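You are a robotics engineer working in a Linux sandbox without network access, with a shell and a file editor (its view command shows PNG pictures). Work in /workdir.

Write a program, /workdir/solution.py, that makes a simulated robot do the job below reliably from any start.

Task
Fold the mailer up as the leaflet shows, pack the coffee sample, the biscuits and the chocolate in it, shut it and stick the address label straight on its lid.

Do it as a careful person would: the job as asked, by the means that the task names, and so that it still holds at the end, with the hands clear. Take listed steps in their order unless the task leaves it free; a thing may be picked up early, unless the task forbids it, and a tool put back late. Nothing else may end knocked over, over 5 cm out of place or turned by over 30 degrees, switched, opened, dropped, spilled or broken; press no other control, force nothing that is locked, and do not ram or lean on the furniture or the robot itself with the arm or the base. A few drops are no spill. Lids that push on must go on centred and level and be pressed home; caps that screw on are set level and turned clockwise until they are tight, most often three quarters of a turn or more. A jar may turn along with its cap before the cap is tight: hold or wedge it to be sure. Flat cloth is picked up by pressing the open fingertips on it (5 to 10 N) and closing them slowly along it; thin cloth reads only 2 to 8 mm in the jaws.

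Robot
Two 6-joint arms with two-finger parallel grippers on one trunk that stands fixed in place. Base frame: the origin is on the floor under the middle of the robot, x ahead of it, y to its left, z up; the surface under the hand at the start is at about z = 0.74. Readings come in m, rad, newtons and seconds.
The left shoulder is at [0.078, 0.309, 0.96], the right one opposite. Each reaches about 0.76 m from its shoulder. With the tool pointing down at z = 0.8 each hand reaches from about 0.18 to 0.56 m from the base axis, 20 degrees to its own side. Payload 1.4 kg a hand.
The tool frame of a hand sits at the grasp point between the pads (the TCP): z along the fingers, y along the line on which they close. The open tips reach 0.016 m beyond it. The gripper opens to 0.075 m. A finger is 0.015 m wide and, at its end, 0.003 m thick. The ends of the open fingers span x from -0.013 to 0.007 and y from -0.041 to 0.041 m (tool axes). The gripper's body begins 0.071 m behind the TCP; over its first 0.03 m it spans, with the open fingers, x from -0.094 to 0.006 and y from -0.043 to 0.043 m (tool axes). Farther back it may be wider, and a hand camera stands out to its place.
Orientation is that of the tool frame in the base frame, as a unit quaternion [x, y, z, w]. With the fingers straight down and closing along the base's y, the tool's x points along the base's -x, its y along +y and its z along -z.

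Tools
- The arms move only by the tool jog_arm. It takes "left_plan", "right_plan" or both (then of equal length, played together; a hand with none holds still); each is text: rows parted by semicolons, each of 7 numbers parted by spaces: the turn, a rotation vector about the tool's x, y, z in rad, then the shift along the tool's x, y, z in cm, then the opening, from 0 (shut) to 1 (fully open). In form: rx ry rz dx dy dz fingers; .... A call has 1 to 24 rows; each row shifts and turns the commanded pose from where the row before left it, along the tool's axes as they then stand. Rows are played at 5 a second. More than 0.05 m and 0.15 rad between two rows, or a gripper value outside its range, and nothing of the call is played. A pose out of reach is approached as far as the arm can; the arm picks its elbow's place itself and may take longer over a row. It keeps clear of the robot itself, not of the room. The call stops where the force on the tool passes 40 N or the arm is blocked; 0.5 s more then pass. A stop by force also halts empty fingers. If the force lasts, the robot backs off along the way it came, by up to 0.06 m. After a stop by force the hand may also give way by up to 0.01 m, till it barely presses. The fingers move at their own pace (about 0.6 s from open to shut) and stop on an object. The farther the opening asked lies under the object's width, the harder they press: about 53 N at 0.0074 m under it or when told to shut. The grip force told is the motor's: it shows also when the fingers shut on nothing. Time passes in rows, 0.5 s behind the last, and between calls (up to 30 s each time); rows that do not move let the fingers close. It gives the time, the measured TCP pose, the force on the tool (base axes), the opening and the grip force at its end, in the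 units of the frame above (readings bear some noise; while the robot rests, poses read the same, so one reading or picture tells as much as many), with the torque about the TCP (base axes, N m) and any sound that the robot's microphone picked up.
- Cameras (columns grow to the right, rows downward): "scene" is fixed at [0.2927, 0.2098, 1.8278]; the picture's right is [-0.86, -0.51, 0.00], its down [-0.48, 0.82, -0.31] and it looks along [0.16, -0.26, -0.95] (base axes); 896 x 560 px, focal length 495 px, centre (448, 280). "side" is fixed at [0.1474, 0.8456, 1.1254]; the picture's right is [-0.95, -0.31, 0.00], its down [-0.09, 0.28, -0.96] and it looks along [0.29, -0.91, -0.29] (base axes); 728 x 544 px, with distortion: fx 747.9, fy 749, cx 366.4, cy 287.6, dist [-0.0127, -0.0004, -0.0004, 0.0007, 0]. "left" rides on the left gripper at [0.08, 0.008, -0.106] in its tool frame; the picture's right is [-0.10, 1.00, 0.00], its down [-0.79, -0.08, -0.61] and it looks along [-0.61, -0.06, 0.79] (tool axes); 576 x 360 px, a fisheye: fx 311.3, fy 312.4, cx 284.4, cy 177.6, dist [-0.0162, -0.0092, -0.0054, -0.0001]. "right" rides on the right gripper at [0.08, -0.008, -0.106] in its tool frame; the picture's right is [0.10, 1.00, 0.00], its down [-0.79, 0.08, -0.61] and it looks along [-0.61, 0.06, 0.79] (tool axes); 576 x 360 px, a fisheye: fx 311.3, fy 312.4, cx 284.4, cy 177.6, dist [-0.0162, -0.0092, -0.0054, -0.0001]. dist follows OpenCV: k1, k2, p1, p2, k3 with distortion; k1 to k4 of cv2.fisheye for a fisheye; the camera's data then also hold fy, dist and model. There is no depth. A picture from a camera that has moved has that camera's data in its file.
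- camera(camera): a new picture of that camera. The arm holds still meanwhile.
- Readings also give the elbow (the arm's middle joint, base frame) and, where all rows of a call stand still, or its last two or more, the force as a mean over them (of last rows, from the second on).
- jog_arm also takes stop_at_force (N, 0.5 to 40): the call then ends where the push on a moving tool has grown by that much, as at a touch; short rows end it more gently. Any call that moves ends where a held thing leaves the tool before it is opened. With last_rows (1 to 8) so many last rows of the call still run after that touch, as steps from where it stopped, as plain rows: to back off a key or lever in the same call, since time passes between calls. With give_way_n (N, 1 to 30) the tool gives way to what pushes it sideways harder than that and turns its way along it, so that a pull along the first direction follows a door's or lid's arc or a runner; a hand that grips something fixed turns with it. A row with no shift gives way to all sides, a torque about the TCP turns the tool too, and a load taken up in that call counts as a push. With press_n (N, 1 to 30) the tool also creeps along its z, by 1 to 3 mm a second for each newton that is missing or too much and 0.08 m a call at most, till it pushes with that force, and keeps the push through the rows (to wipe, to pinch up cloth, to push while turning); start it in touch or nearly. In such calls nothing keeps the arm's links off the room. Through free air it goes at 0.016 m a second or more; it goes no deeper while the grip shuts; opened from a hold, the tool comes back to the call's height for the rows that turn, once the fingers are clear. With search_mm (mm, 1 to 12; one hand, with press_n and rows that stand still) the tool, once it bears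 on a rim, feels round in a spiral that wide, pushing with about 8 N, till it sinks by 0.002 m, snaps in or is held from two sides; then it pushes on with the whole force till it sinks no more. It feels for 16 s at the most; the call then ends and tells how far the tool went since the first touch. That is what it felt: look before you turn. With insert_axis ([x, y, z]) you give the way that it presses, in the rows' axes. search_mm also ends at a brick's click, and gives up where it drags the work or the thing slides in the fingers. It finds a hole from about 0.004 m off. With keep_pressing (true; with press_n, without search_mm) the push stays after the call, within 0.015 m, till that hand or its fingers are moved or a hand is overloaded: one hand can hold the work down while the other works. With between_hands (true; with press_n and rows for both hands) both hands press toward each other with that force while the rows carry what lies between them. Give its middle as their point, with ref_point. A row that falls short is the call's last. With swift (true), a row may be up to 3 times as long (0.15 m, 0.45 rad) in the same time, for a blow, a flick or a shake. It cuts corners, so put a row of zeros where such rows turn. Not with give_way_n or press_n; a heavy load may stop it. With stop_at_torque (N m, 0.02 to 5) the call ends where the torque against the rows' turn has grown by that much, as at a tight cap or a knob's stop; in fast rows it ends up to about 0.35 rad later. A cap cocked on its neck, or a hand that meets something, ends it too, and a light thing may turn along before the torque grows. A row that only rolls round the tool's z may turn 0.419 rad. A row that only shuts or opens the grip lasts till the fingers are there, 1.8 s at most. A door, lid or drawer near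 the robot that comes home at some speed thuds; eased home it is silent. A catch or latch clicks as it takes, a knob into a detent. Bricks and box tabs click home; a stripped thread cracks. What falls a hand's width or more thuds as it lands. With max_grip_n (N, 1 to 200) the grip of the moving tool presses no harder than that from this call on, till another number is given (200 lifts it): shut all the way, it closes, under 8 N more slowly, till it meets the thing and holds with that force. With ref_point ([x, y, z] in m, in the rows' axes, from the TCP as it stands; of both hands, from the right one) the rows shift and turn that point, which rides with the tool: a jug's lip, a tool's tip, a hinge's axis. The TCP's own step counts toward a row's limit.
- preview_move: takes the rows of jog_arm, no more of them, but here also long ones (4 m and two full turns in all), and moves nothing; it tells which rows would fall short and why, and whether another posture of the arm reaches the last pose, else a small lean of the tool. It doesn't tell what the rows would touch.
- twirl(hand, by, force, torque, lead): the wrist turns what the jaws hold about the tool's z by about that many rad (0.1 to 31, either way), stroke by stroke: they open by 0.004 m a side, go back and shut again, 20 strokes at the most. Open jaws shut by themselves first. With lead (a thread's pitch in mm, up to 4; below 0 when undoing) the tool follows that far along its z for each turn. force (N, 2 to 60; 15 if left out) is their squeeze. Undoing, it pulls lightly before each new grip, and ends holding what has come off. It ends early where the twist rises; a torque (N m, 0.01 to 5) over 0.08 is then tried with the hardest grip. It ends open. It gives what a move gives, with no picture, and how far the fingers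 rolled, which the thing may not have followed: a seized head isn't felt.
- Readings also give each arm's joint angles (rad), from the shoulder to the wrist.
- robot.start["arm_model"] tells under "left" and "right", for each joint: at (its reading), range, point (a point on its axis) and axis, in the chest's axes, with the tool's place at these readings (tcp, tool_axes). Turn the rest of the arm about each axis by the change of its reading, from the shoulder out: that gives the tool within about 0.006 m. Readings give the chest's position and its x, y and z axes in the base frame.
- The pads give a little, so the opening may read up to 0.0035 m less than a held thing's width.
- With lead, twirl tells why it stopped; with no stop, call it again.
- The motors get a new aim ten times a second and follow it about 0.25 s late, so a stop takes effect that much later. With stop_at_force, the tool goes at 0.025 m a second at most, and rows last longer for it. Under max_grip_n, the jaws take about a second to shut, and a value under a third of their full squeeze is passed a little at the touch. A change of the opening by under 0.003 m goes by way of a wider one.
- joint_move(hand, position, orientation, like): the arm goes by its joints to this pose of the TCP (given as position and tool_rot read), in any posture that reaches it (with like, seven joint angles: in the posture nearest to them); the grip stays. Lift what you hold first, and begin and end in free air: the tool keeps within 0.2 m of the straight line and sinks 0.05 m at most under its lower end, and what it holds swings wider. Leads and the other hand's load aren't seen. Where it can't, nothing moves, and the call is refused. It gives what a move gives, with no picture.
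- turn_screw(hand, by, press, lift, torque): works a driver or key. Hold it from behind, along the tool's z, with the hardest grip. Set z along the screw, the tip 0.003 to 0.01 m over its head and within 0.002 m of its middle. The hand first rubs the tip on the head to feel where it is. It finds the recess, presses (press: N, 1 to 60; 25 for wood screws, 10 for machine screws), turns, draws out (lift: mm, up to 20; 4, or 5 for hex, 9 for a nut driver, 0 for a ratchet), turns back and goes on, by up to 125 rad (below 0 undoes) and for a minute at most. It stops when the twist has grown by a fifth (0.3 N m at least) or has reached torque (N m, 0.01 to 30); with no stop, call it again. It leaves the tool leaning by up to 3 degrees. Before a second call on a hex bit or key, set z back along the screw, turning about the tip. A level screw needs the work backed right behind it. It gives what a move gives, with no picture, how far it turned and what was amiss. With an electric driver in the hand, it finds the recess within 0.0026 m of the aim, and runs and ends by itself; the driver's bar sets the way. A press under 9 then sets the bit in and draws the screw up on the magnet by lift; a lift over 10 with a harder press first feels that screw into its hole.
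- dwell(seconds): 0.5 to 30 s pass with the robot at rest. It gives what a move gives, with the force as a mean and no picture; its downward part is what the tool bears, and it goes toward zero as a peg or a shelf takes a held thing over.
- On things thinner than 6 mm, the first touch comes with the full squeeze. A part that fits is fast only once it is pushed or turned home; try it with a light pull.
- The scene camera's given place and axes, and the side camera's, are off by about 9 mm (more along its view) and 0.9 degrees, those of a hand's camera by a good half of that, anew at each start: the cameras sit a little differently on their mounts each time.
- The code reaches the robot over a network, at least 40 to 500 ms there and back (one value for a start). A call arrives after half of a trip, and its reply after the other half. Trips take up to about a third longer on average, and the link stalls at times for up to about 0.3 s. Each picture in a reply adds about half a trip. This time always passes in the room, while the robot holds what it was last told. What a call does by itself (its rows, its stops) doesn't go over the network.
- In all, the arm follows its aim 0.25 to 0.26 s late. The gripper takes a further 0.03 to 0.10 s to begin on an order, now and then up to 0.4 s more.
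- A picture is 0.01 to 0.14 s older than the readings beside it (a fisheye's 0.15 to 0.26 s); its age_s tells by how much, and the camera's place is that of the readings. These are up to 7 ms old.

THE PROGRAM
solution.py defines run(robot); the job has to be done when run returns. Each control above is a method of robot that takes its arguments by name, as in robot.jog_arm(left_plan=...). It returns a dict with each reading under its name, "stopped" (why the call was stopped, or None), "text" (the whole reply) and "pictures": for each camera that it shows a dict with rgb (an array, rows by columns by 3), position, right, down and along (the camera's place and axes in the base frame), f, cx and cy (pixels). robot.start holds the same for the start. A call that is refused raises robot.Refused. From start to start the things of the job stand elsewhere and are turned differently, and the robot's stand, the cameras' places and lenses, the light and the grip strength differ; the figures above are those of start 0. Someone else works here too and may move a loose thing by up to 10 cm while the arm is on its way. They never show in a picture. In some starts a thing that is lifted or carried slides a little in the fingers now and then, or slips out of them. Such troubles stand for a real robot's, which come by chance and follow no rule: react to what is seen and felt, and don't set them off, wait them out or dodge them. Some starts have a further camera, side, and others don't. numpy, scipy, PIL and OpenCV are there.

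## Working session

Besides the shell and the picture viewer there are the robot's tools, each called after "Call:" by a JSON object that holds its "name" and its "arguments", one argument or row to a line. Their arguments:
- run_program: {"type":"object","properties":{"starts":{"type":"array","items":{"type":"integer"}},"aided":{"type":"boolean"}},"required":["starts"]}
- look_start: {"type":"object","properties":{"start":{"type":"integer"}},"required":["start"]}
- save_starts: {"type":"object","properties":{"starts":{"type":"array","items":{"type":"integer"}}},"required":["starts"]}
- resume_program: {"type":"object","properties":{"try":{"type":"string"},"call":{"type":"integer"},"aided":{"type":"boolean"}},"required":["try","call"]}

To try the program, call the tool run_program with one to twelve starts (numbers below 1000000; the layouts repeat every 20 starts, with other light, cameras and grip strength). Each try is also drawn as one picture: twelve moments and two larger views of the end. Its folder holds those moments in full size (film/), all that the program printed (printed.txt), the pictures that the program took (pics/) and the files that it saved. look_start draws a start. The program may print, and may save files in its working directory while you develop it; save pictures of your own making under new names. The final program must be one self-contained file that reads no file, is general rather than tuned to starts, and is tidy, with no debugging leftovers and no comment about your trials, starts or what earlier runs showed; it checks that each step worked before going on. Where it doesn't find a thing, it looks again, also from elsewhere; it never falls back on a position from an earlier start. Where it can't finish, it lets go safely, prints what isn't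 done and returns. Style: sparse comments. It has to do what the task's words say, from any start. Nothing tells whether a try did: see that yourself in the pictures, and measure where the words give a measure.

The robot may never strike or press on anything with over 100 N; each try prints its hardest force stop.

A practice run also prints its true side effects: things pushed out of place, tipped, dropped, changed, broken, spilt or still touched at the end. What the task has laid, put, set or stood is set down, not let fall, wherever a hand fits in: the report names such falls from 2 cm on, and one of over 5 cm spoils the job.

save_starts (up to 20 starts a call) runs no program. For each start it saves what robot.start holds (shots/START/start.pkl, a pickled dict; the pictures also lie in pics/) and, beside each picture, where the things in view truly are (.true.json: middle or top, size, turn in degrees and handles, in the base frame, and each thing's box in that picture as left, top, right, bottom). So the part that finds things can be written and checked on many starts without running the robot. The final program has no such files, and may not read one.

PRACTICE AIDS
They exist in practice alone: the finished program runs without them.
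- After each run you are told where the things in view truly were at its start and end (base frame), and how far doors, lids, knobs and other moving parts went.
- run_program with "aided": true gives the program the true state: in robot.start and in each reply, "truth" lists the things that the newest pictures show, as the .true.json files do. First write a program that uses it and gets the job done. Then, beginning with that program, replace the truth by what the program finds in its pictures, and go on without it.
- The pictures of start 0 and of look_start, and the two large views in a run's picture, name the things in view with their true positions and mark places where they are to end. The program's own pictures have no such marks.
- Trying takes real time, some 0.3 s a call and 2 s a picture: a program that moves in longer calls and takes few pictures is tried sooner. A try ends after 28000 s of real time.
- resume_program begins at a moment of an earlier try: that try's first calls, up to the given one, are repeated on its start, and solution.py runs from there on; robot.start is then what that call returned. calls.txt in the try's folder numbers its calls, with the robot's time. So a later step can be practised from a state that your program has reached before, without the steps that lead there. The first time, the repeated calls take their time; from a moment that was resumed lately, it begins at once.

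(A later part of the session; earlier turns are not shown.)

```bash
cd /workdir; cat src/label.py src/track.py src/devh.py; cat b.sh fake.py lg.sh d.sh
```

```text
class Job(Closing):
    def lid_top(self):
        """The frame in the middle of the shut lid, on its face."""
        return self.frame @ fold(self.angles)[NAMES.index("lid")] @ pose((0.187, 0, -HALF), rot((0, 1, 0), 180))

    def label_touch(self, frame, held, rise, angle, back=0.0, width=0.0, without=("lid", "feeder")):
        """The pinch on the label's near end, with the label bent up from its far edge by an angle."""
        turn, shift = held
        length = LABEL[0] - 0.016
        at = vec(LABEL[0] / 2 - back, 0, rise) + length * vec(-np.cos(np.radians(angle)), 0, np.sin(np.radians(angle)))
        return self.touch_at(frame, at + shift, turn, width=width, without=without)

    def stick_label(self):
        if self.rig.robot:
            last, self.label = self.label, None
            self.seek(self.see_label, "the label", last)
        hands = sorted(HANDS, key=lambda hand: -SIDES[hand] * self.label[1, 3])
        self.perform(Job.transfer_label, ((hand, lean, skew, web) for hand in hands for skew in (0, -12, 12, -24, 24)
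                                          for lean in (60, 52, 68) for web in (90, -90)))

    def transfer_label(self, hand, lean, skew, web):
        rig, arm = self.rig, self.rig.arms[hand]
        other, held, slope = rig.other(arm), (tool(skew + web, lean, skew), 0 * UP), 90 - lean

        def taking():
            path = [self.label_touch(self.label, held, 0, 0, back, 0.022, ("feeder",) * (back == 0)) for back in (0.04, 0)]
            return [path + [self.label_touch(self.label, held, rise, angle) for angle, rise in ((12, 0), (25, 0), (40, 0.002), (45, 0.03))]]

        def look():
            before = self.label
            if rig.robot and not any(self.see_label(rig.look(eye), centre=before[:2, 3], span=(0.13, 0.13)) for eye in (arm, None)):
                raise Failed("the label is not to be seen")
            return distance(before, self.label)

        def laying():
            stages = (slope, 0.05), (slope, 0.012), (slope, 0.003), (15, 0), (8, 0)
            path = [self.label_touch(self.lid_top(), held, rise, angle) for angle, rise in stages]
            return [path + [replace(path[-1], at=path[-1].at - back * path[-1].turn[:, 2], width=0.008) for back in (0, 0.05)]]

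        def pressing(lean, toward):
            turn = tool(-other.side * toward, lean)
            return [self.touch_at(self.lid_top(), (0.026, 0, z), turn, give=(10, 15, 25), without=("lid",) * (z < 0.01)) for z in (0.055, 0.005)]

        self.plan(arm, laying())
        steps = self.approach(arm, taking, look)
        rig.move({arm: steps[0]}, speed=0.05, settle=True)
        rig.set_width(arm, 0)
        rig.move({arm: steps[1:]}, speed=0.03)
        steps = self.plan(arm, laying())
        self.go(arm, steps[0], ahead=steps)
        above, down = self.plan(other, (pressing(*way) for way in ((20, 60), (30, 75), (40, 75))), steps)
        self.go(other, above, ahead=None)
        for _ in range(4):
            rig.move({arm: self.plan(arm, laying())[1]}, speed=0.04, settle=True)
            self.observe(hands=[other.name])
            aim = self.lid_top() @ pose((LABEL[0] / 2, 0, 0.012), rot((0, 1, 0), slope)) @ pose((-LABEL[0] / 2, 0, 0))
            seen = self.see_held_label(aim) if rig.robot else aim
            tool_now = inv(self.lid_top()) @ aim @ inv(seen) @ arm.goal
            miss = distance(seen, aim)
            note("   label miss", (inv(aim) @ seen)[:3, 3] * 1e3, np.degrees(rotvec((inv(aim) @ seen)[:3, :3]))) if rig.robot else None
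            nominal = apply(inv(self.lid_top()), self.label_touch(self.lid_top(), (held[0], 0 * UP), 0.012, slope).at)
            held = tool_now[:3, :3], apply(tool_now, TIP) - nominal
            if miss < 0.003:
                break
        steps = self.plan(arm, laying())
        rig.move({arm: steps[1:5]}, speed=0.02, settle=True)
        self.press(other, self.plan(other, (pressing(*way) for way in ((20, 60), (30, 75), (40, 75))), steps)[1], self.lid_top()[2, 3], 5)
        rig.move({arm: steps[5:]}, speed=0.025)
        self.label = self.lid_top()
        self.let_go(other)
        self.perform(Job.smooth_label, zip((other.name, hand)))

    def see_held_label(self, guess):
        """The label's frame while it hangs in the fingers over the lid; its tilts are taken as planned."""
        view = self.views[1]
        frame, share = fit_solid(view, view.evidence("pale"), guess, LABEL, (30, 20, 12, 6, 4), (0.008, 0.008, 0.003, 0.03, 0.06, 0.15))
        note("   held label", share)
        if share < 0.5:
            raise Failed("the label is not in the fingers")
        seen = inv(self.lid_top()) @ frame
        far, edge = apply(seen, (LABEL[0] / 2, 0, 0)), seen[:3, 1]
        pitch = (inv(self.lid_top()) @ guess)[:3, :3]
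        return self.lid_top() @ pose((*far[:2], 0.012), rz(heading(edge) - 90) @ pitch) @ pose((-LABEL[0] / 2, 0, 0))

    def smooth_label(self, hand):
        """Strokes the label down all over while the other hand holds the mailer."""
        arm = self.rig.arms[hand]
        other, s = self.rig.other(arm), arm.side

        def strokes(lean):
            path = [(0.035, 0, 0.03, 0)]
            for k, u in enumerate(np.linspace(0.035, -0.035, 6)):
                v = 0.031 * (-1) ** k
                path += [(u, 0, 0.004, 0)] * (k == 0) + [(u, 0, 0, 4)] * (k == 0) + [(u, v, 0, 4), (u, -v, 0, 4)]
            path.append((*path[-1][:2], 0.03, 0))
            turn = rot((1, 0, 0), -s * 15) @ tool(0, lean)
            return [self.touch_at(self.lid_top(), at, turn, push=-force * UP, without=("lid",)) for *at, force in path]

        def holding(u, lean):
            turn = tool(s * 75, lean)
            return [self.touch_at(self.lid_top(), (u, -s * 0.068, z), turn, give=(10, 15, 25), without=("lid",) * (z < 0.01)) for z in (0.03, 0.005)]

        steps = self.plan(arm, map(strokes, (5, 12, 20)), [])
        above, down = self.plan(other, (holding(u, lean) for lean in (30, 40) for u in (0, 0.02, -0.02)), steps)
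        self.go(arm, steps[0], ahead=steps)
        self.go(other, above, ahead=None)
        self.press(other, down, self.lid_top()[2, 3], 12)
        self.rig.move({arm: steps[1:]}, speed=0.04)
        self.clear()

    def finish(self, place):
        self.bring(place)
        self.close()
        self.stick_label()

    def do_all(self):
        self.survey([self.rig.look(eye) for eye in (None, *self.rig.arms.values())])
        self.fold_up()
        self.perform(Job.pack, zip(self.places(0.345, -0.035, 0)))
        self.perform(Job.finish, zip(self.places(0.36, -0.04, 0)))


def find_mailer(view, angles, near, span, turn):
    """The mailer's frame by a search for its outline, or None."""
    faces = [apply(T, np.c_[pts, 0 * pts[:, 0]]) for T, (_, _, _, pts) in zip(fold(angles), PANELS.values())]
    yaws = heading(near[:3, 0]) + np.arange(-turn, turn + 1, 3)
    frame, score = view.match(view.evidence("card"), faces, TABLE + HALF, near[:2, 3], vec(*span), yaws, 0.005)
    return frame if score > 0.2 else None


def card_edges(view, T, placed, reach):
    """The rim points that a camera at T sees as edges, where the picture shows them, and how clearly."""
    M, P = placed[RIM_PANEL, :3, :3], rim_points(placed)
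    along, out = np.einsum("nij,nj->ni", M, np.cross(UP, RIM_OUT)), np.einsum("nij,nj->ni", M, RIM_OUT)
    px, ahead, outside, above = view.project(P + 0.001 * np.array([0 * P, along, out, M[:, :, 2]]), T)
    n = (ahead - px)[:, ::-1] * (1, -1) / (np.linalg.norm(ahead - px, axis=1, keepdims=True) + 1e-9)
    n *= np.sign(dot(outside - px, n) + 1e-12)[:, None]
    local = RIM + HALF * np.sign(dot(above - px, n))[:, None] * UP
    px = view.project(rim_points(placed, RIM_PANEL, local), T)
    k = np.flatnonzero((px > 3).all(1) & (px < vec(*view.light.shape[::-1]) - 4).all(1) & (apply(inv(T), P)[:, 2] > 0.01))
    if len(k):
        k = k[np.isfinite(sample(view.light, px[k]))]
    if not len(k):
        return k, local[k], n[k], px[k], np.zeros(0), np.zeros(0)
    beyond = px[k] + vec(1.5, 4, min(reach, 12))[:, None, None] * n[k]
    depth, first = (a.reshape(3, -1) for a in cast(placed, T[:3, 3], view.rays(beyond.reshape(-1, 2)) @ T[:3, :3].T))
    free = (first < 0).all(0)
    behind = depth - np.linalg.norm(P[k] - T[:3, 3], axis=1)
    inner = (first[0] == first[1]) & (first[0] >= 0) & (behind[:2] > 0.008).all(0) & (dot(M[k, :, 2], placed[first[0], :3, 2]) ** 2 < 0.8)
    target, strength = find_steps(view.brown, px[k], n[k], reach)
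    shade, contrast = find_steps(view.light, px[k], n[k], reach, signed=False)
    target, strength = np.where(free[:, None], target, shade), np.where(free, strength / 0.08, contrast / 0.12)
    use = (free | inner) & np.isfinite(strength)
    k = k[use]
    return k, local[k], n[k], target[use], strength[use], dot(target[use] - px[k], n[k])


def fit_card(views, state, x, sigma, reaches):
    """Fits x, where state(x) gives the cameras' poses in the mailer's frame and the crease angles."""
    def match(x, reach):
        cams, angles = state(x)
        found = [card_edges(view, T, fold(angles), reach) for view, T in zip(views, cams)]

        def misses(x):
            cams, angles = state(x)
            placed, r = fold(angles), []
            for view, T, (k, local, n, target, strength, _) in zip(views, cams, found):
                r.append(dot(view.project(rim_points(placed, RIM_PANEL[k], local), T) - target, n)[strength > 1])
            return np.concatenate(r)

        return misses, sum(len(f[0]) for f in found)

    return fit_edges(match, x, sigma, reaches)


def agreement(views, frame, angles):
    """Grows with each predicted edge point that the pictures show, and falls with each that they do not."""
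    total, placed = 0, fold(angles)
    for view in views:
        reach = 5 if view.hand else 2
        _, _, _, _, strength, miss = card_edges(view, inv(frame) @ view.T, placed, reach)
        total += (np.clip(strength - 0.3, 0, 1) * (1 - 0.5 * (miss / reach) ** 2) - 0.55).sum()
    return total


def shapes(part):
    """The states that a part of the mailer may be found in."""
    if part in SIDES:
        rolls = ((0, 0, 0), (15, 0, 0), (30, 10, 0), (42, 30, 2), (50, 44, 2), (60, 44, 2), (50, 44, 30), (51, 45, 62), (68, 62, 80), ROLLED)
        return [dict(zip(side_parts(part), roll)) for roll in rolls]
    return [{part: a} for a in range(0, 113, 8)]


def track(views, frame, angles, parts):
    """The mailer's frame and crease angles after the given parts may have moved; corrects the views' poses too."""
    def refine(frame, angles, names, reaches):
        hands = [view for view in views if view.hand]

        def state(x):
            T = frame @ pose((*x[:2], 0), rz(x[2]))
            cams = {view: view.T @ twist(x[3 + 6 * k:]) for k, view in enumerate(hands)}
            bent = {**angles, **dict(zip(names, x[3 + 6 * len(hands):]))}
            return [inv(T) @ cams.get(view, view.T) for view in views], bent, T

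        sigma = [0.006, 0.006, 2] + ([0.0015] * 3 + [0.007] * 3) * len(hands) + [8] * len(names)
        x = np.r_[np.zeros(3 + 6 * len(hands)), [angles[name] for name in names]]
        x, _, agree, seen = fit_card(views, lambda x: state(x)[:2], x, sigma, reaches)
        return *state(x)[::-1], agree, seen

    found = find_mailer(views[0], angles, frame, (0.13, 0.13), 39)
    tries = [refine(start, angles, [], (12, 7, 4)) for start in (frame, found) if start is frame or start is not None and distance(start, frame) > 0.008]
    frame, _, cams, _, _ = max(tries, key=lambda t: t[3])
    told = [view.T for view in views]
    for view, T in zip(views, cams):
        view.T = frame @ T
    for part in parts:
        angles = max(({**angles, **shape} for shape in [{}] + shapes(part)), key=lambda a: agreement(views, frame, a))
    for view, T in zip(views, told):
        view.T = T
    frame, angles, cams, agree, seen = refine(frame, angles, [name for part in parts for name in shapes(part)[0]], (8, 5, 3))
    for view, T in zip(views, cams):
        view.T = frame @ T
    return frame, angles, agree, seen


import pickle, glob, os, sys, time, traceback
np.set_printoptions(suppress=True, linewidth=220, precision=1)
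_dbg = open("dbg.txt", "w"); _t0 = time.time()
VERBOSE = bool(os.environ.get("V")); FAKE = False; TRACE = os.environ.get("V") == "2"
def note(*a):
    print(f"[{Link.n}]", *[("%.2f" % x if isinstance(x, float) else x) for x in a], file=_dbg, flush=True)
def show(option):
    return " ".join("(%.3f %.3f %.0f)" % (*o[:2, 3], heading(o[:3, 0])) if isinstance(o, np.ndarray) else str(o) for o in option)
class Link:
    n = 0; truth = {}; last = None; pics = 0; real = {}
    def __init__(s, robot): s.r = robot; s.start = robot.start; s.Refused = robot.Refused
    def __getattr__(s, name):
        if name.startswith("__"): raise AttributeError(name)
        def call(**kw):
            t0 = time.time(); r = getattr(s.r, name)(**kw); Link.n += 1; Link.real[name] = Link.real.get(name, 0) + time.time() - t0
            if name == "preview_move":
                if "every row is in reach" not in r["text"]: note("PREVIEW", r["text"][:200].replace("\n", " | "))
                return r
            if name == "camera":
                Link.pics += 1; Link.truth.update({x["name"]: x for x in r.get("truth") or []}); return r
            Link.last = r; Link.truth = {}
            big = {h[0]: np.round(r[h + "_force"]) for h in HANDS if np.linalg.norm(r.get(h + "_force", 0)) > 30}
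            if big: note("   force", big, sys._getframe(3).f_code.co_name)
            if r.get("stopped"): note("STOPPED", r["stopped"][:200])
            for l in r["text"].split("\n"):
                if l.split(":")[0] not in KNOWN and not l.startswith(("left", "right", "chest", "stopped")): note("TEXT", l[:160])
            return r
        return call
KNOWN = {"time_s", "", "stops so far"}
def st(arm, F, label=""):
    if sys._getframe(1).f_locals["self"].rig.robot and not FAKE:
        note("  ", label, arm.name[0], "tip", (apply(inv(F), arm.tip) * 1e3).round(1), "miss", (inv(F)[:3, :3] @ (arm.tip - apply(arm.goal, TIP)) * 1e3).round(1), "w %.1f" % (arm.width * 1e3))
def trace(t, tilt, lack, names):
    if TRACE: note("     key", t.at * 1e3, "tilt", tilt, {n: round(float(l) * 1e3, 1) for n, l in zip(names, lack) if l > 0.0005})
PART = {"front wall": "front", "back wall": "back", "lid": "lid", "tuck flap": "tuck"}
for _s in SIDES: PART.update({f"{_s} outer wall": f"{_s} outer", f"{_s} wall top": f"{_s} top", f"{_s} inner wall": f"{_s} inner", f"{_s} lid wing": f"{_s} wing", f"{_s} front ear": f"{_s} front ear", f"{_s} back ear": f"{_s} back ear"})
def short(k): return "".join(w[0].upper() if w in SIDES else w[0] if w in ("front", "back") and " " in k else w[:5] for w in k.split())
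def true_frame():
    m = Link.truth.get("mailer"); return m and on_table(*m["centre"][:2], m["yaw"] + 90)
def keep(job, name):
    if FAKE or job.rig.robot is None: return
    twin = copy.deepcopy(job, {id(job.rig.robot): None, id(job.views): []}); twin.planned = None
    pickle.dump((Link.n, twin), open(f"ck_{name}.pkl", "wb"), protocol=4); note("CHECKPOINT", name, "t=%.0f real=%.0f pics=%d" % (Link.last["time_s"], time.time() - _t0, Link.pics), {k[:4]: int(v) for k, v in Link.real.items()}, "cpu", int(time.process_time()))
def resume(robot, run, name):
    Link.n, job = pickle.load(open(glob.glob(f"/workdir/runs/{run}*/ck_{name}.pkl")[0], "rb")); job.rig.robot = robot
    for a in job.rig.arms.values() if not FAKE else ():
        old = a.read; a.take(robot.start)
        if gap(old, a.read)[0] > 0.004:
            note("REPLAY OFFSET", a.name, (a.read[:3, 3] - old[:3, 3]) * 1e3)
            a.sent, a.aim = a.read @ inv(old) @ a.sent, a.read @ inv(old) @ a.aim
    return job
USE_TRUTH, SAVE = True, True
_track = Bench.track
def dev_track(self, parts):
    if FAKE: return self.frame, self.angles, 100, 100
    A = {PART[n[7:]]: t["now"] for n, t in Link.truth.items() if "now" in t}
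    F = true_frame(); F = None if F is None else self.off @ F
    if SAVE:
        V = [dict({k: x for k, x in v.__dict__.items() if k not in ("rgb", "red", "yellow", "light", "brown")}, png=cv2.imencode(".png", v.rgb)[1]) for v in self.views]
        pickle.dump((V, self.frame, self.angles, parts, F, A, Link.truth, self.off), open("obs_%04d.pkl" % Link.n, "wb"))
    t0 = time.time(); frame, angles, agree, seen = _track(self, parts)
    names = [n for p in parts for n in shapes(p)[0]]
    err = "" if F is None else "err %s %.1f" % ((frame[:2, 3] - F[:2, 3]) * 1e3, wrap(heading(frame[:3, 0]) - heading(F[:3, 0])))
    off = [k for k in A if k not in names and abs(A[k] - angles[k]) > 5]
    note(" see", show([frame]), err, f"{agree}/{seen}", *[f"{short(k)}={angles[k]:.0f}" + (f"/{A[k]:.0f}" if k in A else "") for k in names + off], *(["tilt", Link.truth["mailer"]["tilt"]] if F is not None and Link.truth["mailer"]["tilt"] else []))
    if USE_TRUTH and F is not None:
        if distance(frame, F) > 0.004: frame = F
        return frame, {**angles, **A}, 100, 100
    return frame, angles, agree, seen
Bench.track = dev_track
_prepare = View.prepare
def dev_prepare(self, balls): self.balls = balls; _prepare(self, balls)
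View.prepare = dev_prepare
def staged(cls, name):
    f = getattr(cls, name)
    def g(self, *a):
        r = f(self, *a)
        if self.rig.robot and sys._getframe(1).f_code.co_name in ("perform", "finish", "main"): keep(self, name + "".join("_" + x for x in a if isinstance(x, str)))
        return r
    g.__name__ = name; setattr(cls, name, g)
for _c, _n in ((Folding, "fold_back_ear"), (Folding, "fold_back"), (Folding, "fold_front"), (Folding, "fold_side"), (Packing, "pack"), (Closing, "bend_tuck"), (Closing, "close"), (Job, "stick_label")): staged(_c, _n)
def begin(robot):
    rig = Rig(robot); job = Job(rig, calibrate(rig)); rig.look()
    F = true_frame(); job.off = np.eye(4) if F is None else job.frame @ inv(F)
    keep(job, "cal"); return job
def run(robot):
    import types
    mod = types.ModuleType("sol"); sys.modules["sol"] = mod
    for k, v in list(globals().items()):
        if isinstance(v, type) and v.__module__ == __name__: v.__module__ = "sol"; setattr(mod, k, v)
    try: main(Link(robot))
    except Exception: note("CRASH", repr(sys.exc_info()[1]), [f"{f.name}:{f.lineno}" for f in traceback.extract_tb(sys.exc_info()[2]) if f.name not in ("g", "perform")][2:]); print("CRASH")
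    note("END real=%.0f pics=%d" % (time.time() - _t0, Link.pics))
#!/bin/bash
# build a development solution.py from the modules and an experiment
cd /workdir; cat $(cat src/MODULES) src/devh.py src/$1.py > solution.py; python3 -m py_compile solution.py
# kinematic stand-in for the robot, to check plans offline:  python3 fake.py [starts | r]
import sys, pickle, os, json, glob, time, traceback, numpy as np, types
os.environ['OMP_NUM_THREADS']='1'
from scipy.spatial.transform import Rotation as Rot
os.chdir('/workdir/tmp')
sol = types.ModuleType('sol'); sys.modules['sol'] = sol
exec(compile(open('/workdir/solution.py').read(), 'solution.py', 'exec'), sol.__dict__)
class Fake:
    Refused = RuntimeError
    def __init__(s, start):
        s.start = pickle.load(open(f'/workdir/shots/{start}/start.pkl', 'rb')); s.t = 0; s.calls = 0; s.pics = 0; s.truth = {}
        for f in glob.glob(f'/workdir/shots/{start}/pics/*.true.json'):
            j = json.load(open(f))
            for t in (j if isinstance(j, list) else j.get('things', j)): s.truth[t['name']] = t
    def reply(s):
        r = dict(stopped=None, text='click click'); s.calls += 1
        for h in sol.HANDS:
            T = s.rig.arms[h].aim
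            r.update({h + '_position': T[:3, 3], h + '_tool_rot': Rot.from_matrix(T[:3, :3]).as_quat(), h + '_grip_width': s.rig.arms[h].grip * .075, h + '_force': np.zeros(3)})
        for a in s.rig.arms.values():
            if len(a.load): r[a.name + '_grip_width'] = 0.056
        return r
    def jog_arm(s, **kw):
        for h in sol.HANDS:
            if h + '_plan' in kw:
                rows = np.array([r.split() for r in kw[h + '_plan'].split(';')], float)
                if np.linalg.norm(rows[:, :3], axis=1).max() > .15 or np.linalg.norm(rows[:, 3:6], axis=1).max() > 5: print('ROW TOO LONG')
        s.t += len(rows) / 5 + .6
        return s.reply()
    def preview_move(s, **kw): return dict(text='every row is in reach')
    def dwell(s, seconds): s.t += seconds; return s.reply()
sol.FAKE = True
sol.note = lambda *a: print(*[("%.2f" % x if isinstance(x, float) else x) for x in a], flush=True)
def look(self, arm=None): fake.pics += 1
def grip(self, arm, *a): self.set_width(arm, 0)
def see_pack(self, view, name, **kw):
    if name in self.known: self.packs[name] = self.known[name]
    return True
def see_label(self, view, **kw):
    self.label = self.known['label']; self.things["feeder"] = sol.cuboid("feeder", self.label @ sol.pose((0.041, 0, -0.0375)), sol.FEEDER, 0.012); return True
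def seek_pack(self, name): pass
def stow_again(self, name):
    if self.lies_well(name): self.stowed.append(name)
    else: self.perform(sol.Packing.stow, [(name, hand, drawn) for drawn in (False, True) for hand in sol.HANDS])
sol.Rig.look, sol.Rig.grip = look, grip
sol.Bench.see_label, sol.Packing.seek_pack = see_label, seek_pack
sol.Bench.see_pack = lambda *a, **k: True
sol.Job.see_held_label = lambda self, guess: guess
_resume = sol.resume
def resume(robot, run, name):
    job = _resume(robot, run, name); fake.rig = job.rig; job.known = {'label': job.label}; return job
sol.resume = resume
def begin(robot):
    rig = fake.rig = sol.Rig(robot); T = fake.truth
    rig.move({a: sol.Step(sol.parked(a), width=.075) for a in rig.arms.values()})
    job = sol.Job(rig, sol.on_table(*T['mailer']['centre'][:2], T['mailer']['yaw'] + 90))
    v = sol.View(fake.start['pictures']['scene']); v.hand = None; v.prepare(np.zeros((0, 4)))
    job.packs = {n: sol.pose(T[n]['centre'], sol.rz(T[n]['yaw'])) for n in sol.PACKS}
    off = sol.pose((job.packs['chocolate'][:3, 3] - sol.find_pack(v, 'chocolate', .748)[:3, 3]) * (1, 1, 0)); v.T = off @ v.T
    job.known = {'label': sol.pose(T['address label']['centre'], sol.rz(T['address label']['yaw'] + 90))}
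    job.survey([v]); job.survey = lambda views: None
    return job
sol.begin = begin
for n in sys.argv[1:] or [17]:
    fake = Fake(int(n)); t0 = time.time(); print('=== start', n)
    try: sol.main(fake)
    except sol.Failed as e: print('FAILED', e, [f.name for f in traceback.extract_tb(sys.exc_info()[2]) if f.name not in ('g','perform','choose')][2:])
    print('robot time %.0f s, %d calls, %d pics, cpu %.0f s' % (fake.t, fake.calls, fake.pics, time.time() - t0))
#!/bin/bash
# lg.sh run [from-pattern] : compact logs of all starts of a run
for d in /workdir/runs/$1*; do echo == $(basename $d); sed -n "/${2:-calibration}/,\$p" $d/dbg.txt | grep -v "chose take_side\|chose room\|gripped" | sed 's/ {.prev.*//; s/(the readings.*//; s/  */ /g' | cut -c1-${3:-170}; done
#!/bin/bash
cd /workdir; n=$(ls runs | tail -1 | cut -c1-3); for d in runs/${n}_*; do echo "== $d"; grep -v "plan .* lack [01]\.[0-9]\|  way " $d/dbg.txt | tail -n ${1:-60} | cut -c1-${2:-220}; done
```

```bash
cd /workdir; cat src/see.py src/calib.py
```

```text
def on_table(x, y, yaw, height=HALF):
    return pose((x, y, TABLE + height), rz(yaw))


def heading(d):
    return np.degrees(np.arctan2(d[1], d[0]))


def rectangle(a, b):
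    return np.array([(-a, -b), (a, -b), (a, b), (-a, b)]) / 2


def corners(size):
    return np.array([(*p, z * size[2] / 2) for z in (-1, 1) for p in rectangle(*size[:2])])


def sample(image, px):
    shape = px.shape[:-1]
    px = px.astype(np.float32).reshape(shape[0], -1, 2)
    out = cv2.remap(image, px[..., 0], px[..., 1], cv2.INTER_LINEAR, borderMode=cv2.BORDER_CONSTANT, borderValue=np.nan)
    return out.reshape(shape)


def grid(lo, hi, step, z):
    a, b = np.meshgrid(np.arange(lo[0], hi[0], step), np.arange(lo[1], hi[1], step), indexing="ij")
    return np.stack([a, b, 0 * a + z], -1)


def ramp(x, zero, one):
    return np.clip((x - zero) / (one - zero), -1, 1)


class View(Camera):
    """A picture with its colours taken relative to the table top's, and the robot blanked out."""

    def prepare(self, balls):
        f = cv2.GaussianBlur(self.rgb.astype(np.float32), (0, 0), 0.7) + 4
        hidden = np.zeros(f.shape[:2], np.uint8)
        local = apply(inv(self.T), balls[:, :3])
        for p, r in zip(local, balls[:, 3]):
            far = np.linalg.norm(p)
            if p[2] > 0.3 * far and far > 1.5 * r:
                ring = p + r * np.array([rot(p, a) for a in range(0, 360, 45)]) @ unit(np.cross(p, (1, 0, 0)))
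                cv2.fillConvexPoly(hidden, cv2.convexHull(self.pixels(ring).round().astype(np.int32)), 1)
        f[cv2.dilate(hidden, np.ones((7, 7), np.uint8)) > 0] = np.nan
        maps = np.log([f[..., 0] / f[..., 1], f[..., 1] / f[..., 2], f.mean(2)])
        table = np.array([sample(m, self.project(grid((0.2, -0.6), (0.75, 0.5), 0.01, TABLE))).ravel() for m in maps])
        table = table[:, np.isfinite(table[2])]
        wood = np.median(table[:, table[2] >= np.percentile(table[2], 30)], 1) if table.size else np.nanmedian(maps, (1, 2))
        self.red, self.yellow, self.light = maps - wood[:, None, None]
        dark = cv2.morphologyEx((self.light < -0.95).astype(np.uint8), cv2.MORPH_OPEN, np.ones((4, 4), np.uint8))
        self.brown = np.where(cv2.dilate(dark, np.ones((7, 7), np.uint8)) > 0, np.nan, self.red + self.yellow).astype(np.float32)

    def evidence(self, name):
        """From -1 to 1: how much each pixel looks like the named thing."""
        red, yellow, light = self.red, self.yellow, self.light
        if name == "card":
            return ramp(self.brown, 0.13, 0.21)
        if name == "coffee sample":
            return ramp(red - yellow, 0.22, 0.45)
        if name == "biscuits":
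            return ramp(np.maximum(red + 0.25, yellow + 0.19), 0, -0.13)
        if name == "chocolate":
            return np.minimum(ramp(yellow - 2.3 * np.abs(red), 0.06, 0.25), ramp(yellow, 0.2, 0.4))
        if name == "board":
            return np.where(np.abs(red) + np.abs(yellow) > 0.55, 0, ramp(red + yellow, -0.12, -0.2)) + 0 * red
        return np.minimum(ramp(red + yellow, -0.07, -0.15), ramp(light, *((-0.1, 0.1) if name == "label" else (-0.6, -0.4))))

    def match(self, image, faces, z, centre, span, yaws, step, rim=4):
        """The place and score of the best match of a shape, given as convex sets of points about the height z."""
        size = int(max(np.linalg.norm(face, axis=1).max() for face in faces) * 1.6 / step) + rim
        lo, hi = vec(*centre) - span - size * step, vec(*centre) + span + size * step
        top = np.nan_to_num(sample(image.astype(np.float32), self.project(grid(lo, hi, step, z))))
        eye, best = self.T[:3, 3] - vec(*centre, z), (None, -np.inf)
        for yaw in yaws:
            mask = np.zeros((2 * size + 1,) * 2, np.uint8)
            for face in faces:
                p = face @ rz(yaw).T
                flat = eye[:2] + (p - eye)[:, :2] * eye[2] / np.maximum(eye[2] - p[:, 2:], 0.01)
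                cv2.fillConvexPoly(mask, cv2.convexHull(np.round(flat[:, ::-1] / step + size).astype(np.int32)), 1)
            template = (2.0 * mask - cv2.dilate(mask, np.ones((2 * rim + 1,) * 2, np.uint8))).astype(np.float32)
            score = cv2.matchTemplate(top, template, cv2.TM_CCORR) / np.abs(template).sum()
            i, j = np.unravel_index(score.argmax(), score.shape)
            if score[i, j] > best[1]:
                best = pose((*(lo + step * vec(i + size, j + size)), z), rz(yaw)), score[i, j]
        return best


def find_steps(image, px, n, reach, signed=True, cap=0.3):
    """Where, within reach along n, the image falls most clearly; and by how much (nan where it is hidden)."""
    s = np.arange(-reach - 4, reach + 4.1, 0.5)
    profile = sample(image, px[:, None] + s[None, :, None] * n[:, None])
    total, bad = np.nan_to_num(profile).cumsum(1), np.isnan(profile).cumsum(1)
    fall = (2 * total[:, 7:-8] - total[:, :-15] - total[:, 14:-1]) / 7
    fall = np.where(bad[:, 14:-1] > bad[:, :-15], -1, np.where(np.reshape(signed, (-1, 1)), fall, np.abs(fall)))
    at, rows = s[7:-8] + 0.25, np.arange(len(px))
    best = np.argmax(np.minimum(fall, cap) * (1 - 0.3 * (at / (reach + 1)) ** 2), 1)
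    near = np.clip(best[:, None] + np.arange(-3, 4), 0, len(at) - 1)
    peak = np.maximum(fall[rows[:, None], near] - 0.7 * fall[rows, best][:, None], 0) + 1e-9
    shift = (peak * at[near]).sum(1) / peak.sum(1)
    return px + shift[:, None] * n, np.where(fall[:, len(at) // 2] == -1, np.nan, fall[rows, best])


def fit_edges(match, x, sigma, reaches):
    """Fits x so that predicted edges lie on seen ones; match(x, reach) gives the misses as a function of x.

    Returns x, its information matrix, and how many edge points agree of how many are in view."""
    prior, x, sigma = np.array(x, float), np.array(x, float), np.array(sigma, float)
    for reach in reaches:
        misses, seen = match(x, reach)
        r = misses(x)
        J = np.array([(misses(x + d) - r) * 100 for d in np.diag(sigma) / 100]).T
        z = np.zeros(len(x))
        for scale in np.geomspace(reach, max(0.6, reach / 6), 6):
            w = 0.3 / (1 + ((r + J @ z) / scale) ** 2) ** 2 / max(1, reach / 6) ** 2
            H = (J * w[:, None]).T @ J
            z = -np.linalg.solve(H + np.eye(len(x)), J.T @ (w * r) + (x - prior) / sigma)
        x = x + z * sigma
    return x, H / np.outer(sigma, sigma), int((np.abs(misses(x)) < 1.5).sum()), seen


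def fit_solid(view, image, frame, size, reaches, sigma=(0.01, 0.01, 0, 0, 0, 0.15), within=np.eye(4)):
    """The frame of a flat cuboid whose outline the image shows, and the share of the outline that agrees."""
    free = np.flatnonzero(sigma)

    def placed(x):
        return frame @ twist(np.eye(6)[free].T @ x)

    def match(x, reach):
        T, ends = placed(x), apply(within, corners(size))
        local = apply(inv(view.T) @ T, ends)
        flat = local @ Rot.align_vectors([UP], [local.mean(0)])[0].as_matrix().T
        ends = ends[cv2.convexHull((1000 * flat[:, :2] / flat[:, 2:]).astype(np.float32), returnPoints=False)[:, 0]]
        lines = [np.linspace(a, b, int(np.linalg.norm(b - a) / 0.003))[1:-1] for a, b in zip(ends, np.roll(ends, -1, 0))]
        points = np.concatenate([line[:-1] for line in lines])
        px = view.project(apply(T, points))
        t = view.project(apply(T, np.concatenate([line[1:] for line in lines]))) - px
        n = np.c_[t[:, 1], -t[:, 0]] / np.linalg.norm(t, axis=1, keepdims=True)
        target, strength = find_steps(image.astype(np.float32), px, n, reach, cap=1.2)
        good = np.nan_to_num(strength) > 0.35
        return lambda x: dot(view.project(apply(placed(x), points)) - target, n)[good], np.isfinite(strength).sum()

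    x, _, agree, seen = fit_edges(match, np.zeros(len(free)), np.array(sigma)[free], reaches)
    return placed(x), agree / max(seen, 40)


def spread(view, point, length):
    """A round kernel whose radius is a length at a point."""
    r = int(length * view.f[0] / np.linalg.norm(view.T[:3, 3] - point)) + 1
    return cv2.getStructuringElement(cv2.MORPH_ELLIPSE, (2 * r + 1,) * 2)


def find_solid(view, image, size, z, centre, span, yaws):
    """The frame of a cuboid with its middle at the height z, or None."""
    kernel = spread(view, (*centre, z), 0.004)
    filled = cv2.morphologyEx(np.nan_to_num(image), cv2.MORPH_CLOSE, kernel)
    frame, score = view.match(filled, [corners(size)], z, centre, vec(*span), yaws, 0.004, rim=2)
    if score < 0.35:
        return None
    frame, share = fit_solid(view, image, frame, size, np.maximum(len(kernel) * vec(1, 0.7, 0.4, 0.25), 2).round())
    note("     solid", float(score), share) if VERBOSE else None
    return frame if share + score > 1.1 else None


def find_pack(view, name, bottom, centre=(0.5, 0.0), span=(0.33, 0.62)):
    colour, z = view.evidence(name), bottom + PACKS[name][2] / 2
    near = cv2.dilate((colour > 0.5).astype(np.uint8), spread(view, (*centre, z), 0.03))
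    image = np.where(near, np.maximum(colour, view.evidence("label")), colour)
    return find_solid(view, image, PACKS[name], z, centre, span, range(0, 180, 6))


def find_label(view, centre=(0.5, 0.0), span=(0.22, 0.68)):
    """The label on its dark feeder, with its x from the free end to the far one."""
    z = TABLE + FEEDER[2]
    near = cv2.dilate((view.light < -0.7).astype(np.uint8), spread(view, (*centre, z), 0.035))
    frame = find_solid(view, np.where(near, view.evidence("label"), -1), LABEL, z, centre, span, range(-75, 76, 5))
    if frame is not None:
        around = [(0.055 + 0.02 * k, 0.01 * j, 0) for k in range(2) for j in range(-4, 5)]
        around += [(0.01 * k, s * 0.043, 0) for k in range(5) for s in (-1, 1)]
        if np.mean(sample(view.light, view.project(apply(frame, around))) < -0.6) > 0.6:
            return frame


def find_leaflet(view):
    """The frame of the leaning sheet, found by its print and then by its pale edge."""
    frame = pose((0.65, 0, TABLE))
    kernel = spread(view, frame[:3, 3], 0.03)
    light, tint = np.nan_to_num(view.light), np.nan_to_num(view.red + view.yellow)
    ground = cv2.morphologyEx(light, cv2.MORPH_CLOSE, kernel)
    pale = -cv2.morphologyEx(cv2.medianBlur(tint, 5), cv2.MORPH_OPEN, kernel)
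    ink = (ground - light > 0.3) & (pale > 0.08) & (np.abs(view.red - 0.7 * view.yellow) < 0.2)
    inked = cv2.morphologyEx(ink.astype(np.uint8), cv2.MORPH_CLOSE, kernel)
    image = (2.0 * inked - 1 + ramp(pale, 0.08, 0.14)) / 2
    for span in ((0.2, 0.45), (0.05, 0.05)):
        frame, score = view.match(image, [apply(LEANING, corners(LEAFLET))], TABLE, frame[:2, 3], vec(*span), range(-45, 46, 3), 0.005, rim=5)
    frame, share = fit_solid(view, 8 * pale, frame, LEAFLET, (16, 10, 6, 4), (0.03, 0.03, 0, 0, 0, 0.15), LEANING)
    note("     leaflet", float(score), share) if VERBOSE else None
    return frame if score + share > 0.6 else None


def find_clutter(view):
    """Outlines of large coloured things on the table."""
    lo, step = vec(0.2, -0.8), 0.005
    top = sample(np.abs(view.red - 0.7 * view.yellow), view.project(grid(lo, (0.85, 0.8), step, TABLE + 0.02)))
    mask = cv2.morphologyEx((top > 0.3).astype(np.uint8), cv2.MORPH_OPEN, np.ones((9, 9), np.uint8))
    ways = np.array([rz(a)[:2, 0] for a in range(0, 360, 45)])
    for contour in cv2.findContours(mask, cv2.RETR_EXTERNAL, cv2.CHAIN_APPROX_SIMPLE)[0]:
        if cv2.contourArea(contour) * step ** 2 > 0.009:
            reach = (ways @ (lo + step * contour[:, 0, ::-1]).T).max(1) + 0.005
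            yield np.array([np.linalg.solve(ways[[k - 1, k]], reach[[k - 1, k]]) for k in range(8)])


def locate_camera(view, frame, loose):
    """The camera's pose in the flat blank's frame and its covariance, or None."""
    best = None
    for turn in (0, -6, 6, -12, 12) if loose else (0,):
        guess = inv(frame) @ view.T
        guess[:3, :3] = rz(turn) @ guess[:3, :3]
        reaches = (36, 30, 24, 16, 10, 6, 4, 3) if loose else (16, 10, 6, 4, 3)
        x, info, agree, seen = fit_card([view], lambda x: ([guess @ twist(x)], {}), np.zeros(6), [0.02] * 3 + [0.06] * 3, reaches)
        if agree > max(100, 0.8 * seen):
            floor = np.diag([0.0005] * 3 + [0.002] * 3) ** 2
            best = guess @ twist(x), 0.3 * np.linalg.inv(info + np.eye(6)) + floor
            break
    return best


def tip_points(width):
    return np.array([(0.0055, s * (width / 2 + 0.0012), 0.016) for s in (-1, 1)])


def find_tips(view):
    """Pixels of the two open fingertips in a hand's own picture, or None against a dark ground."""
    out = []
    for guess in view.project(apply(view.tool, tip_points(view.width)), view.told):
        x0, y0 = int(guess[0]) - 30, int(guess[1]) - 34
        roi = view.rgb[y0:y0 + 68, x0:x0 + 60].max(2).astype(np.float32)
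        roi = cv2.resize(roi, None, fx=4, fy=4, interpolation=cv2.INTER_CUBIC)
        lo, hi = np.percentile(roi, (3, 55))
        _, label, stats, _ = cv2.connectedComponentsWithStats((roi < (lo + hi) / 2).astype(np.uint8))
        ys, xs = np.nonzero(label == 1 + np.argmax(stats[1:, 4]))
        end = xs[(ys >= ys.min() + 8) & (ys < ys.min() + 20)]
        if hi < 2.2 * lo or ys.min() < 4 or not len(end) or np.ptp(end) > 56:
            return None
        out.append((x0 + (end.mean() + 0.5) / 4 - 0.5, y0 + ys.min() / 4 - 0.5))
    return np.array(out)


def adjust(rig, frame, sights):
    """Fits both arms, the scene camera and the blank's place to all sights of the blank so far."""
    n = len(CAL_SIGMA)
    part = {"left": slice(0, n), "right": slice(n, 2 * n), None: slice(2 * n, 2 * n + 6)}
    sigma = np.r_[CAL_SIGMA, CAL_SIGMA, 0.006, 0.006, 0.012, [0.01] * 3]
    x = np.r_[rig.left.cal, rig.right.cal, rig.scene_cal, frame[:2, 3], heading(frame[:3, 0])]
    whiten = [np.linalg.inv(np.linalg.cholesky(cov)) for _, _, cov in sights]
    tips = {}
    for view, _, _ in sights:
        if view.hand and view.tips is not None:
            tips.setdefault(view.hand, (view, []))[1].append(view.tips)

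    def residuals(x):
        blank, r = on_table(*x[-3:]), [x[:-3] / sigma]
        for (view, seen, _), W in zip(sights, whiten):
            D = inv(blank @ seen) @ rig.placed(view, x[part[view.hand]])
            r.append(W @ np.r_[D[:3, 3], rotvec(D[:3, :3])])
        for hand, (view, found) in tips.items():
            px = view.project(apply(view.tool, tip_points(view.width)), view.told @ twist(x[part[hand]][12:18]))
            r.append((px - np.median(found, 0)).ravel() / 0.7)
        return np.concatenate(r)

    scale = np.r_[sigma, 0.02, 0.02, 2.0]
    for _ in range(3):
        r = residuals(x)
        J = np.array([(residuals(x + d) - r) * 1000 for d in np.diag(scale) / 1000]).T
        x = x - scale * np.linalg.lstsq(J, r, rcond=None)[0]
    rig.left.cal, rig.right.cal, rig.scene_cal = x[part["left"]], x[part["right"]], x[part[None]]
    return on_table(*x[-3:]), np.sqrt(np.mean(residuals(x)[len(sigma):] ** 2))


def parked(arm):
    return pose((0.27, arm.side * 0.4, 0.99), tool(arm.side * 10))


def calibration_poses(arm, frame):
    """Varied poses from which the hand's camera sees the blank."""
    centre, base = apply(frame, (0.02, 0, 0)), arm.chain.point[0]
    poses = []
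    for ahead, aside, height, lean, swing, roll in (
            (0.0, 0.03, 0.17, 15, 0, 0), (0.03, 0.09, 0.10, 5, 25, -25), (0.02, -0.01, 0.11, 40, -10, 10),
            (-0.01, 0.05, 0.12, 25, 35, 55), (0.05, 0.06, 0.12, 30, -30, -60), (0.0, 0.02, 0.09, 12, 0, 0)):
        p = centre + vec(ahead, arm.side * aside, height)
        p[0] = max(p[0], 0.31)
        heading = np.degrees(np.arctan2(p[1] - base[1], p[0] - base[0])) + arm.side * swing
        for _ in range(12):
            T = pose(p, tool(heading - arm.side * roll, lean, heading))
            if arm.room(T) > 0.15:
                poses.append(T)
                break
            p = p + 0.015 * unit(np.r_[base[:2] - p[:2], 0])
    return poses


def calibrate(rig):
    """Uses the flat blank as a target to learn where the hands and cameras truly are."""
    for _ in range(3):
        rig.move({a: Step(parked(a), width=OPEN) for a in rig.arms.values()})
        view = rig.look()
        frame = find_mailer(view, {}, on_table(0.4, -0.05, 0), (0.22, 0.4), 60)
        sight = None if frame is None else locate_camera(view, frame, False)
        if sight is None:
            continue
        sights = [(view, *sight)]
        frame, _ = adjust(rig, frame, sights)
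        for arm in rig.arms.values():
            for T in calibration_poses(arm, frame):
                rig.move({arm: T})
                view = rig.look(arm)
                view.tips = find_tips(view)
                sight = locate_camera(view, frame, sum(v.hand == arm.name for v, _, _ in sights) < 3)
                if sight is not None:
                    sights.append((view, *sight))
                    frame, misfit = adjust(rig, frame, sights)
            rig.move({arm: parked(arm)})
        counts = [sum(v.hand == arm.name for v, _, _ in sights) for arm in rig.arms.values()]
        note("calibration", counts, misfit)
        if min(counts) >= 4 and misfit < 2.0:
            return frame
    raise Failed("the flat mailer could not be found and measured")
```

```bash
cd /workdir; ls tmp/src_v1; grep -n "def roll_side" -A48 tmp/src_v1/*.py | cut -d- -f3- | cut -c1-200; grep -h "tilt" runs/07[5-7]*/dbg.txt | cut -c1-200 | head -12
```

```text
MODULES
bot0.py
calib.py
core.py
devh.py
fold.py
label.py
lid.py
model.py
pack.py
rig.py
space.py
x0.py
x1.py
x2.py
x3.py
x4.py
tmp/src_v1/fold.py:257:    def roll_side(self, side):
        """One finger rolls the inner wall over while the other backs the outer wall; the palm then seats the tabs."""
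        arm, (start, bent) = self.rig.arms[side], self.roll_of(side)

        def touches(lean):
            kw = dict(finger=1, u=1.2 * lean - 29)
            path = [self.side_touch(side, start, bent, radius, 25, 15, 0.07, free=True, lean=lean, **kw) for radius in (85, 42)]
            for outer, roll, off in ((start + 5, bent, 4.5), (75, bent + 5, 4.5), (91, 60, 3.5), (91, 80, 2), (91, 100, 2)):
                path.append(self.side_touch(side, outer, max(roll, bent), 45, off, 15, 0.07, force=1.5, give=(6, 6, 0), lean=lean, **kw))
            for roll, radius, width, aside in ((115, 47, 0.06, 10), (135, 50, 0.05, 5), (152, 50, 0.038, 0), (168, 48, 0.025, 0), (180, 46, 0.014, 0)):
                late = np.interp(roll, (100, 168), (lean, 40))
                path.append(self.side_touch(side, 90, roll, radius, 2, aside, width, force=2, give=(0, 0, 0), lean=late, **kw))
            return path

        steps = self.plan(arm, map(touches, (36, 30)))
        self.perform(arm, steps, 0.05)
        self.seat_tabs(arm, steps[-1].pose)
        self.angles.update({f"{side} {part}": 90.0 for part in ("outer", "top", "inner")})

    def seat_tabs(self, arm, above):
        rig = self.rig
        rig.heard = ""
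        for _ in range(3):
            rig.set_width(arm, 0, max_grip_n=200)
            rig.set_width(arm, 0, max_grip_n=4)
            st(arm, self.frame, "upright")
            for depth, force in ((0.009, 8), (0.012, 12)):
                rig.move({arm: Step(pose(-depth * UP) @ above, -force * UP)}, speed=0.02)
                st(arm, self.frame, "seat")
                if rig.heard.count("click") >= 2:
                    break
            rig.move({arm: Step(pose(-0.009 * UP) @ above)})
            if rig.heard.count("click") >= 2:
                break
        rig.set_width(arm, 0.03, max_grip_n=200)
        rig.move({arm: pose(0.06 * UP) @ above}, speed=0.1)

    def grip_wall(self, arm, side, leans=(52, 46, 40)):
        def touches(lean):
            at = vec(0.0012 * lean - 0.032, SIDES[side] * 0.0897, 0)
            return [self.touch(at + z * UP, tool(0, lean), width=0.04) for z in (0.09, 0.042)]

        self.perform(arm, self.plan(arm, map(touches, leans)))
        self.rig.settle(arm, within=0.0015)
        self.rig.set_width(arm, 0)
        note("  gripped", arm.width)
[267]  see (0.325 -0.031 0) err [-1.5  0.7] 0.0 614/828 back=-2/18 lid=2/0 tilt 18
[275]  see (0.327 -0.030 1) err [1.3 1.5] 0.3 218/501 tilt 18
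[310]  see (0.326 -0.029 0) err [-0.5  1.5] -0.9 587/816 back=-1/18 lid=2/0 tilt 18
[322]  see (0.328 -0.029 1) err [1.6 1.5] -0.5 213/491 tilt 18
[357]  see (0.326 -0.028 1) err [-1.3  0.8] -0.3 572/798 back=-2/17 lid=2/0 tilt 17
[268]  see (0.345 -0.030 -0) err [-2.  -0.4] -0.0 651/906 back=-2/18 lid=2/0 tilt 18
[280]  see (0.352 -0.029 -1) err [ 4.4 -0. ] -0.3 232/533 tilt 18
[307]  see (0.345 -0.029 -0) err [-2.   0.1] -0.2 605/870 back=-2/18 lid=2/0 tilt 18
[313]  see (0.351 -0.029 -1) err [4.  0.4] -0.4 232/526 tilt 18
[348]  see (0.345 -0.028 -1) err [-2.4  0.4] -0.4 620/870 back=-1/18 lid=1/0 tilt 18
[510]  see (0.375 -0.078 -2) err [ 0.5 -0.2] -0.5 608/724 back=85/85 Router=2 Rtop=-1 Rinner=-1 tilt 1
[697]  see (0.367 -0.088 -2) err [ 20.6 124.2] -2.4 188/1334 Louter=65 Ltop=66 Linner=84 Rinner=112/55 Rtop=68/38 Router=90/40 Rbear=90/80 back=82/38 tilt 38
```

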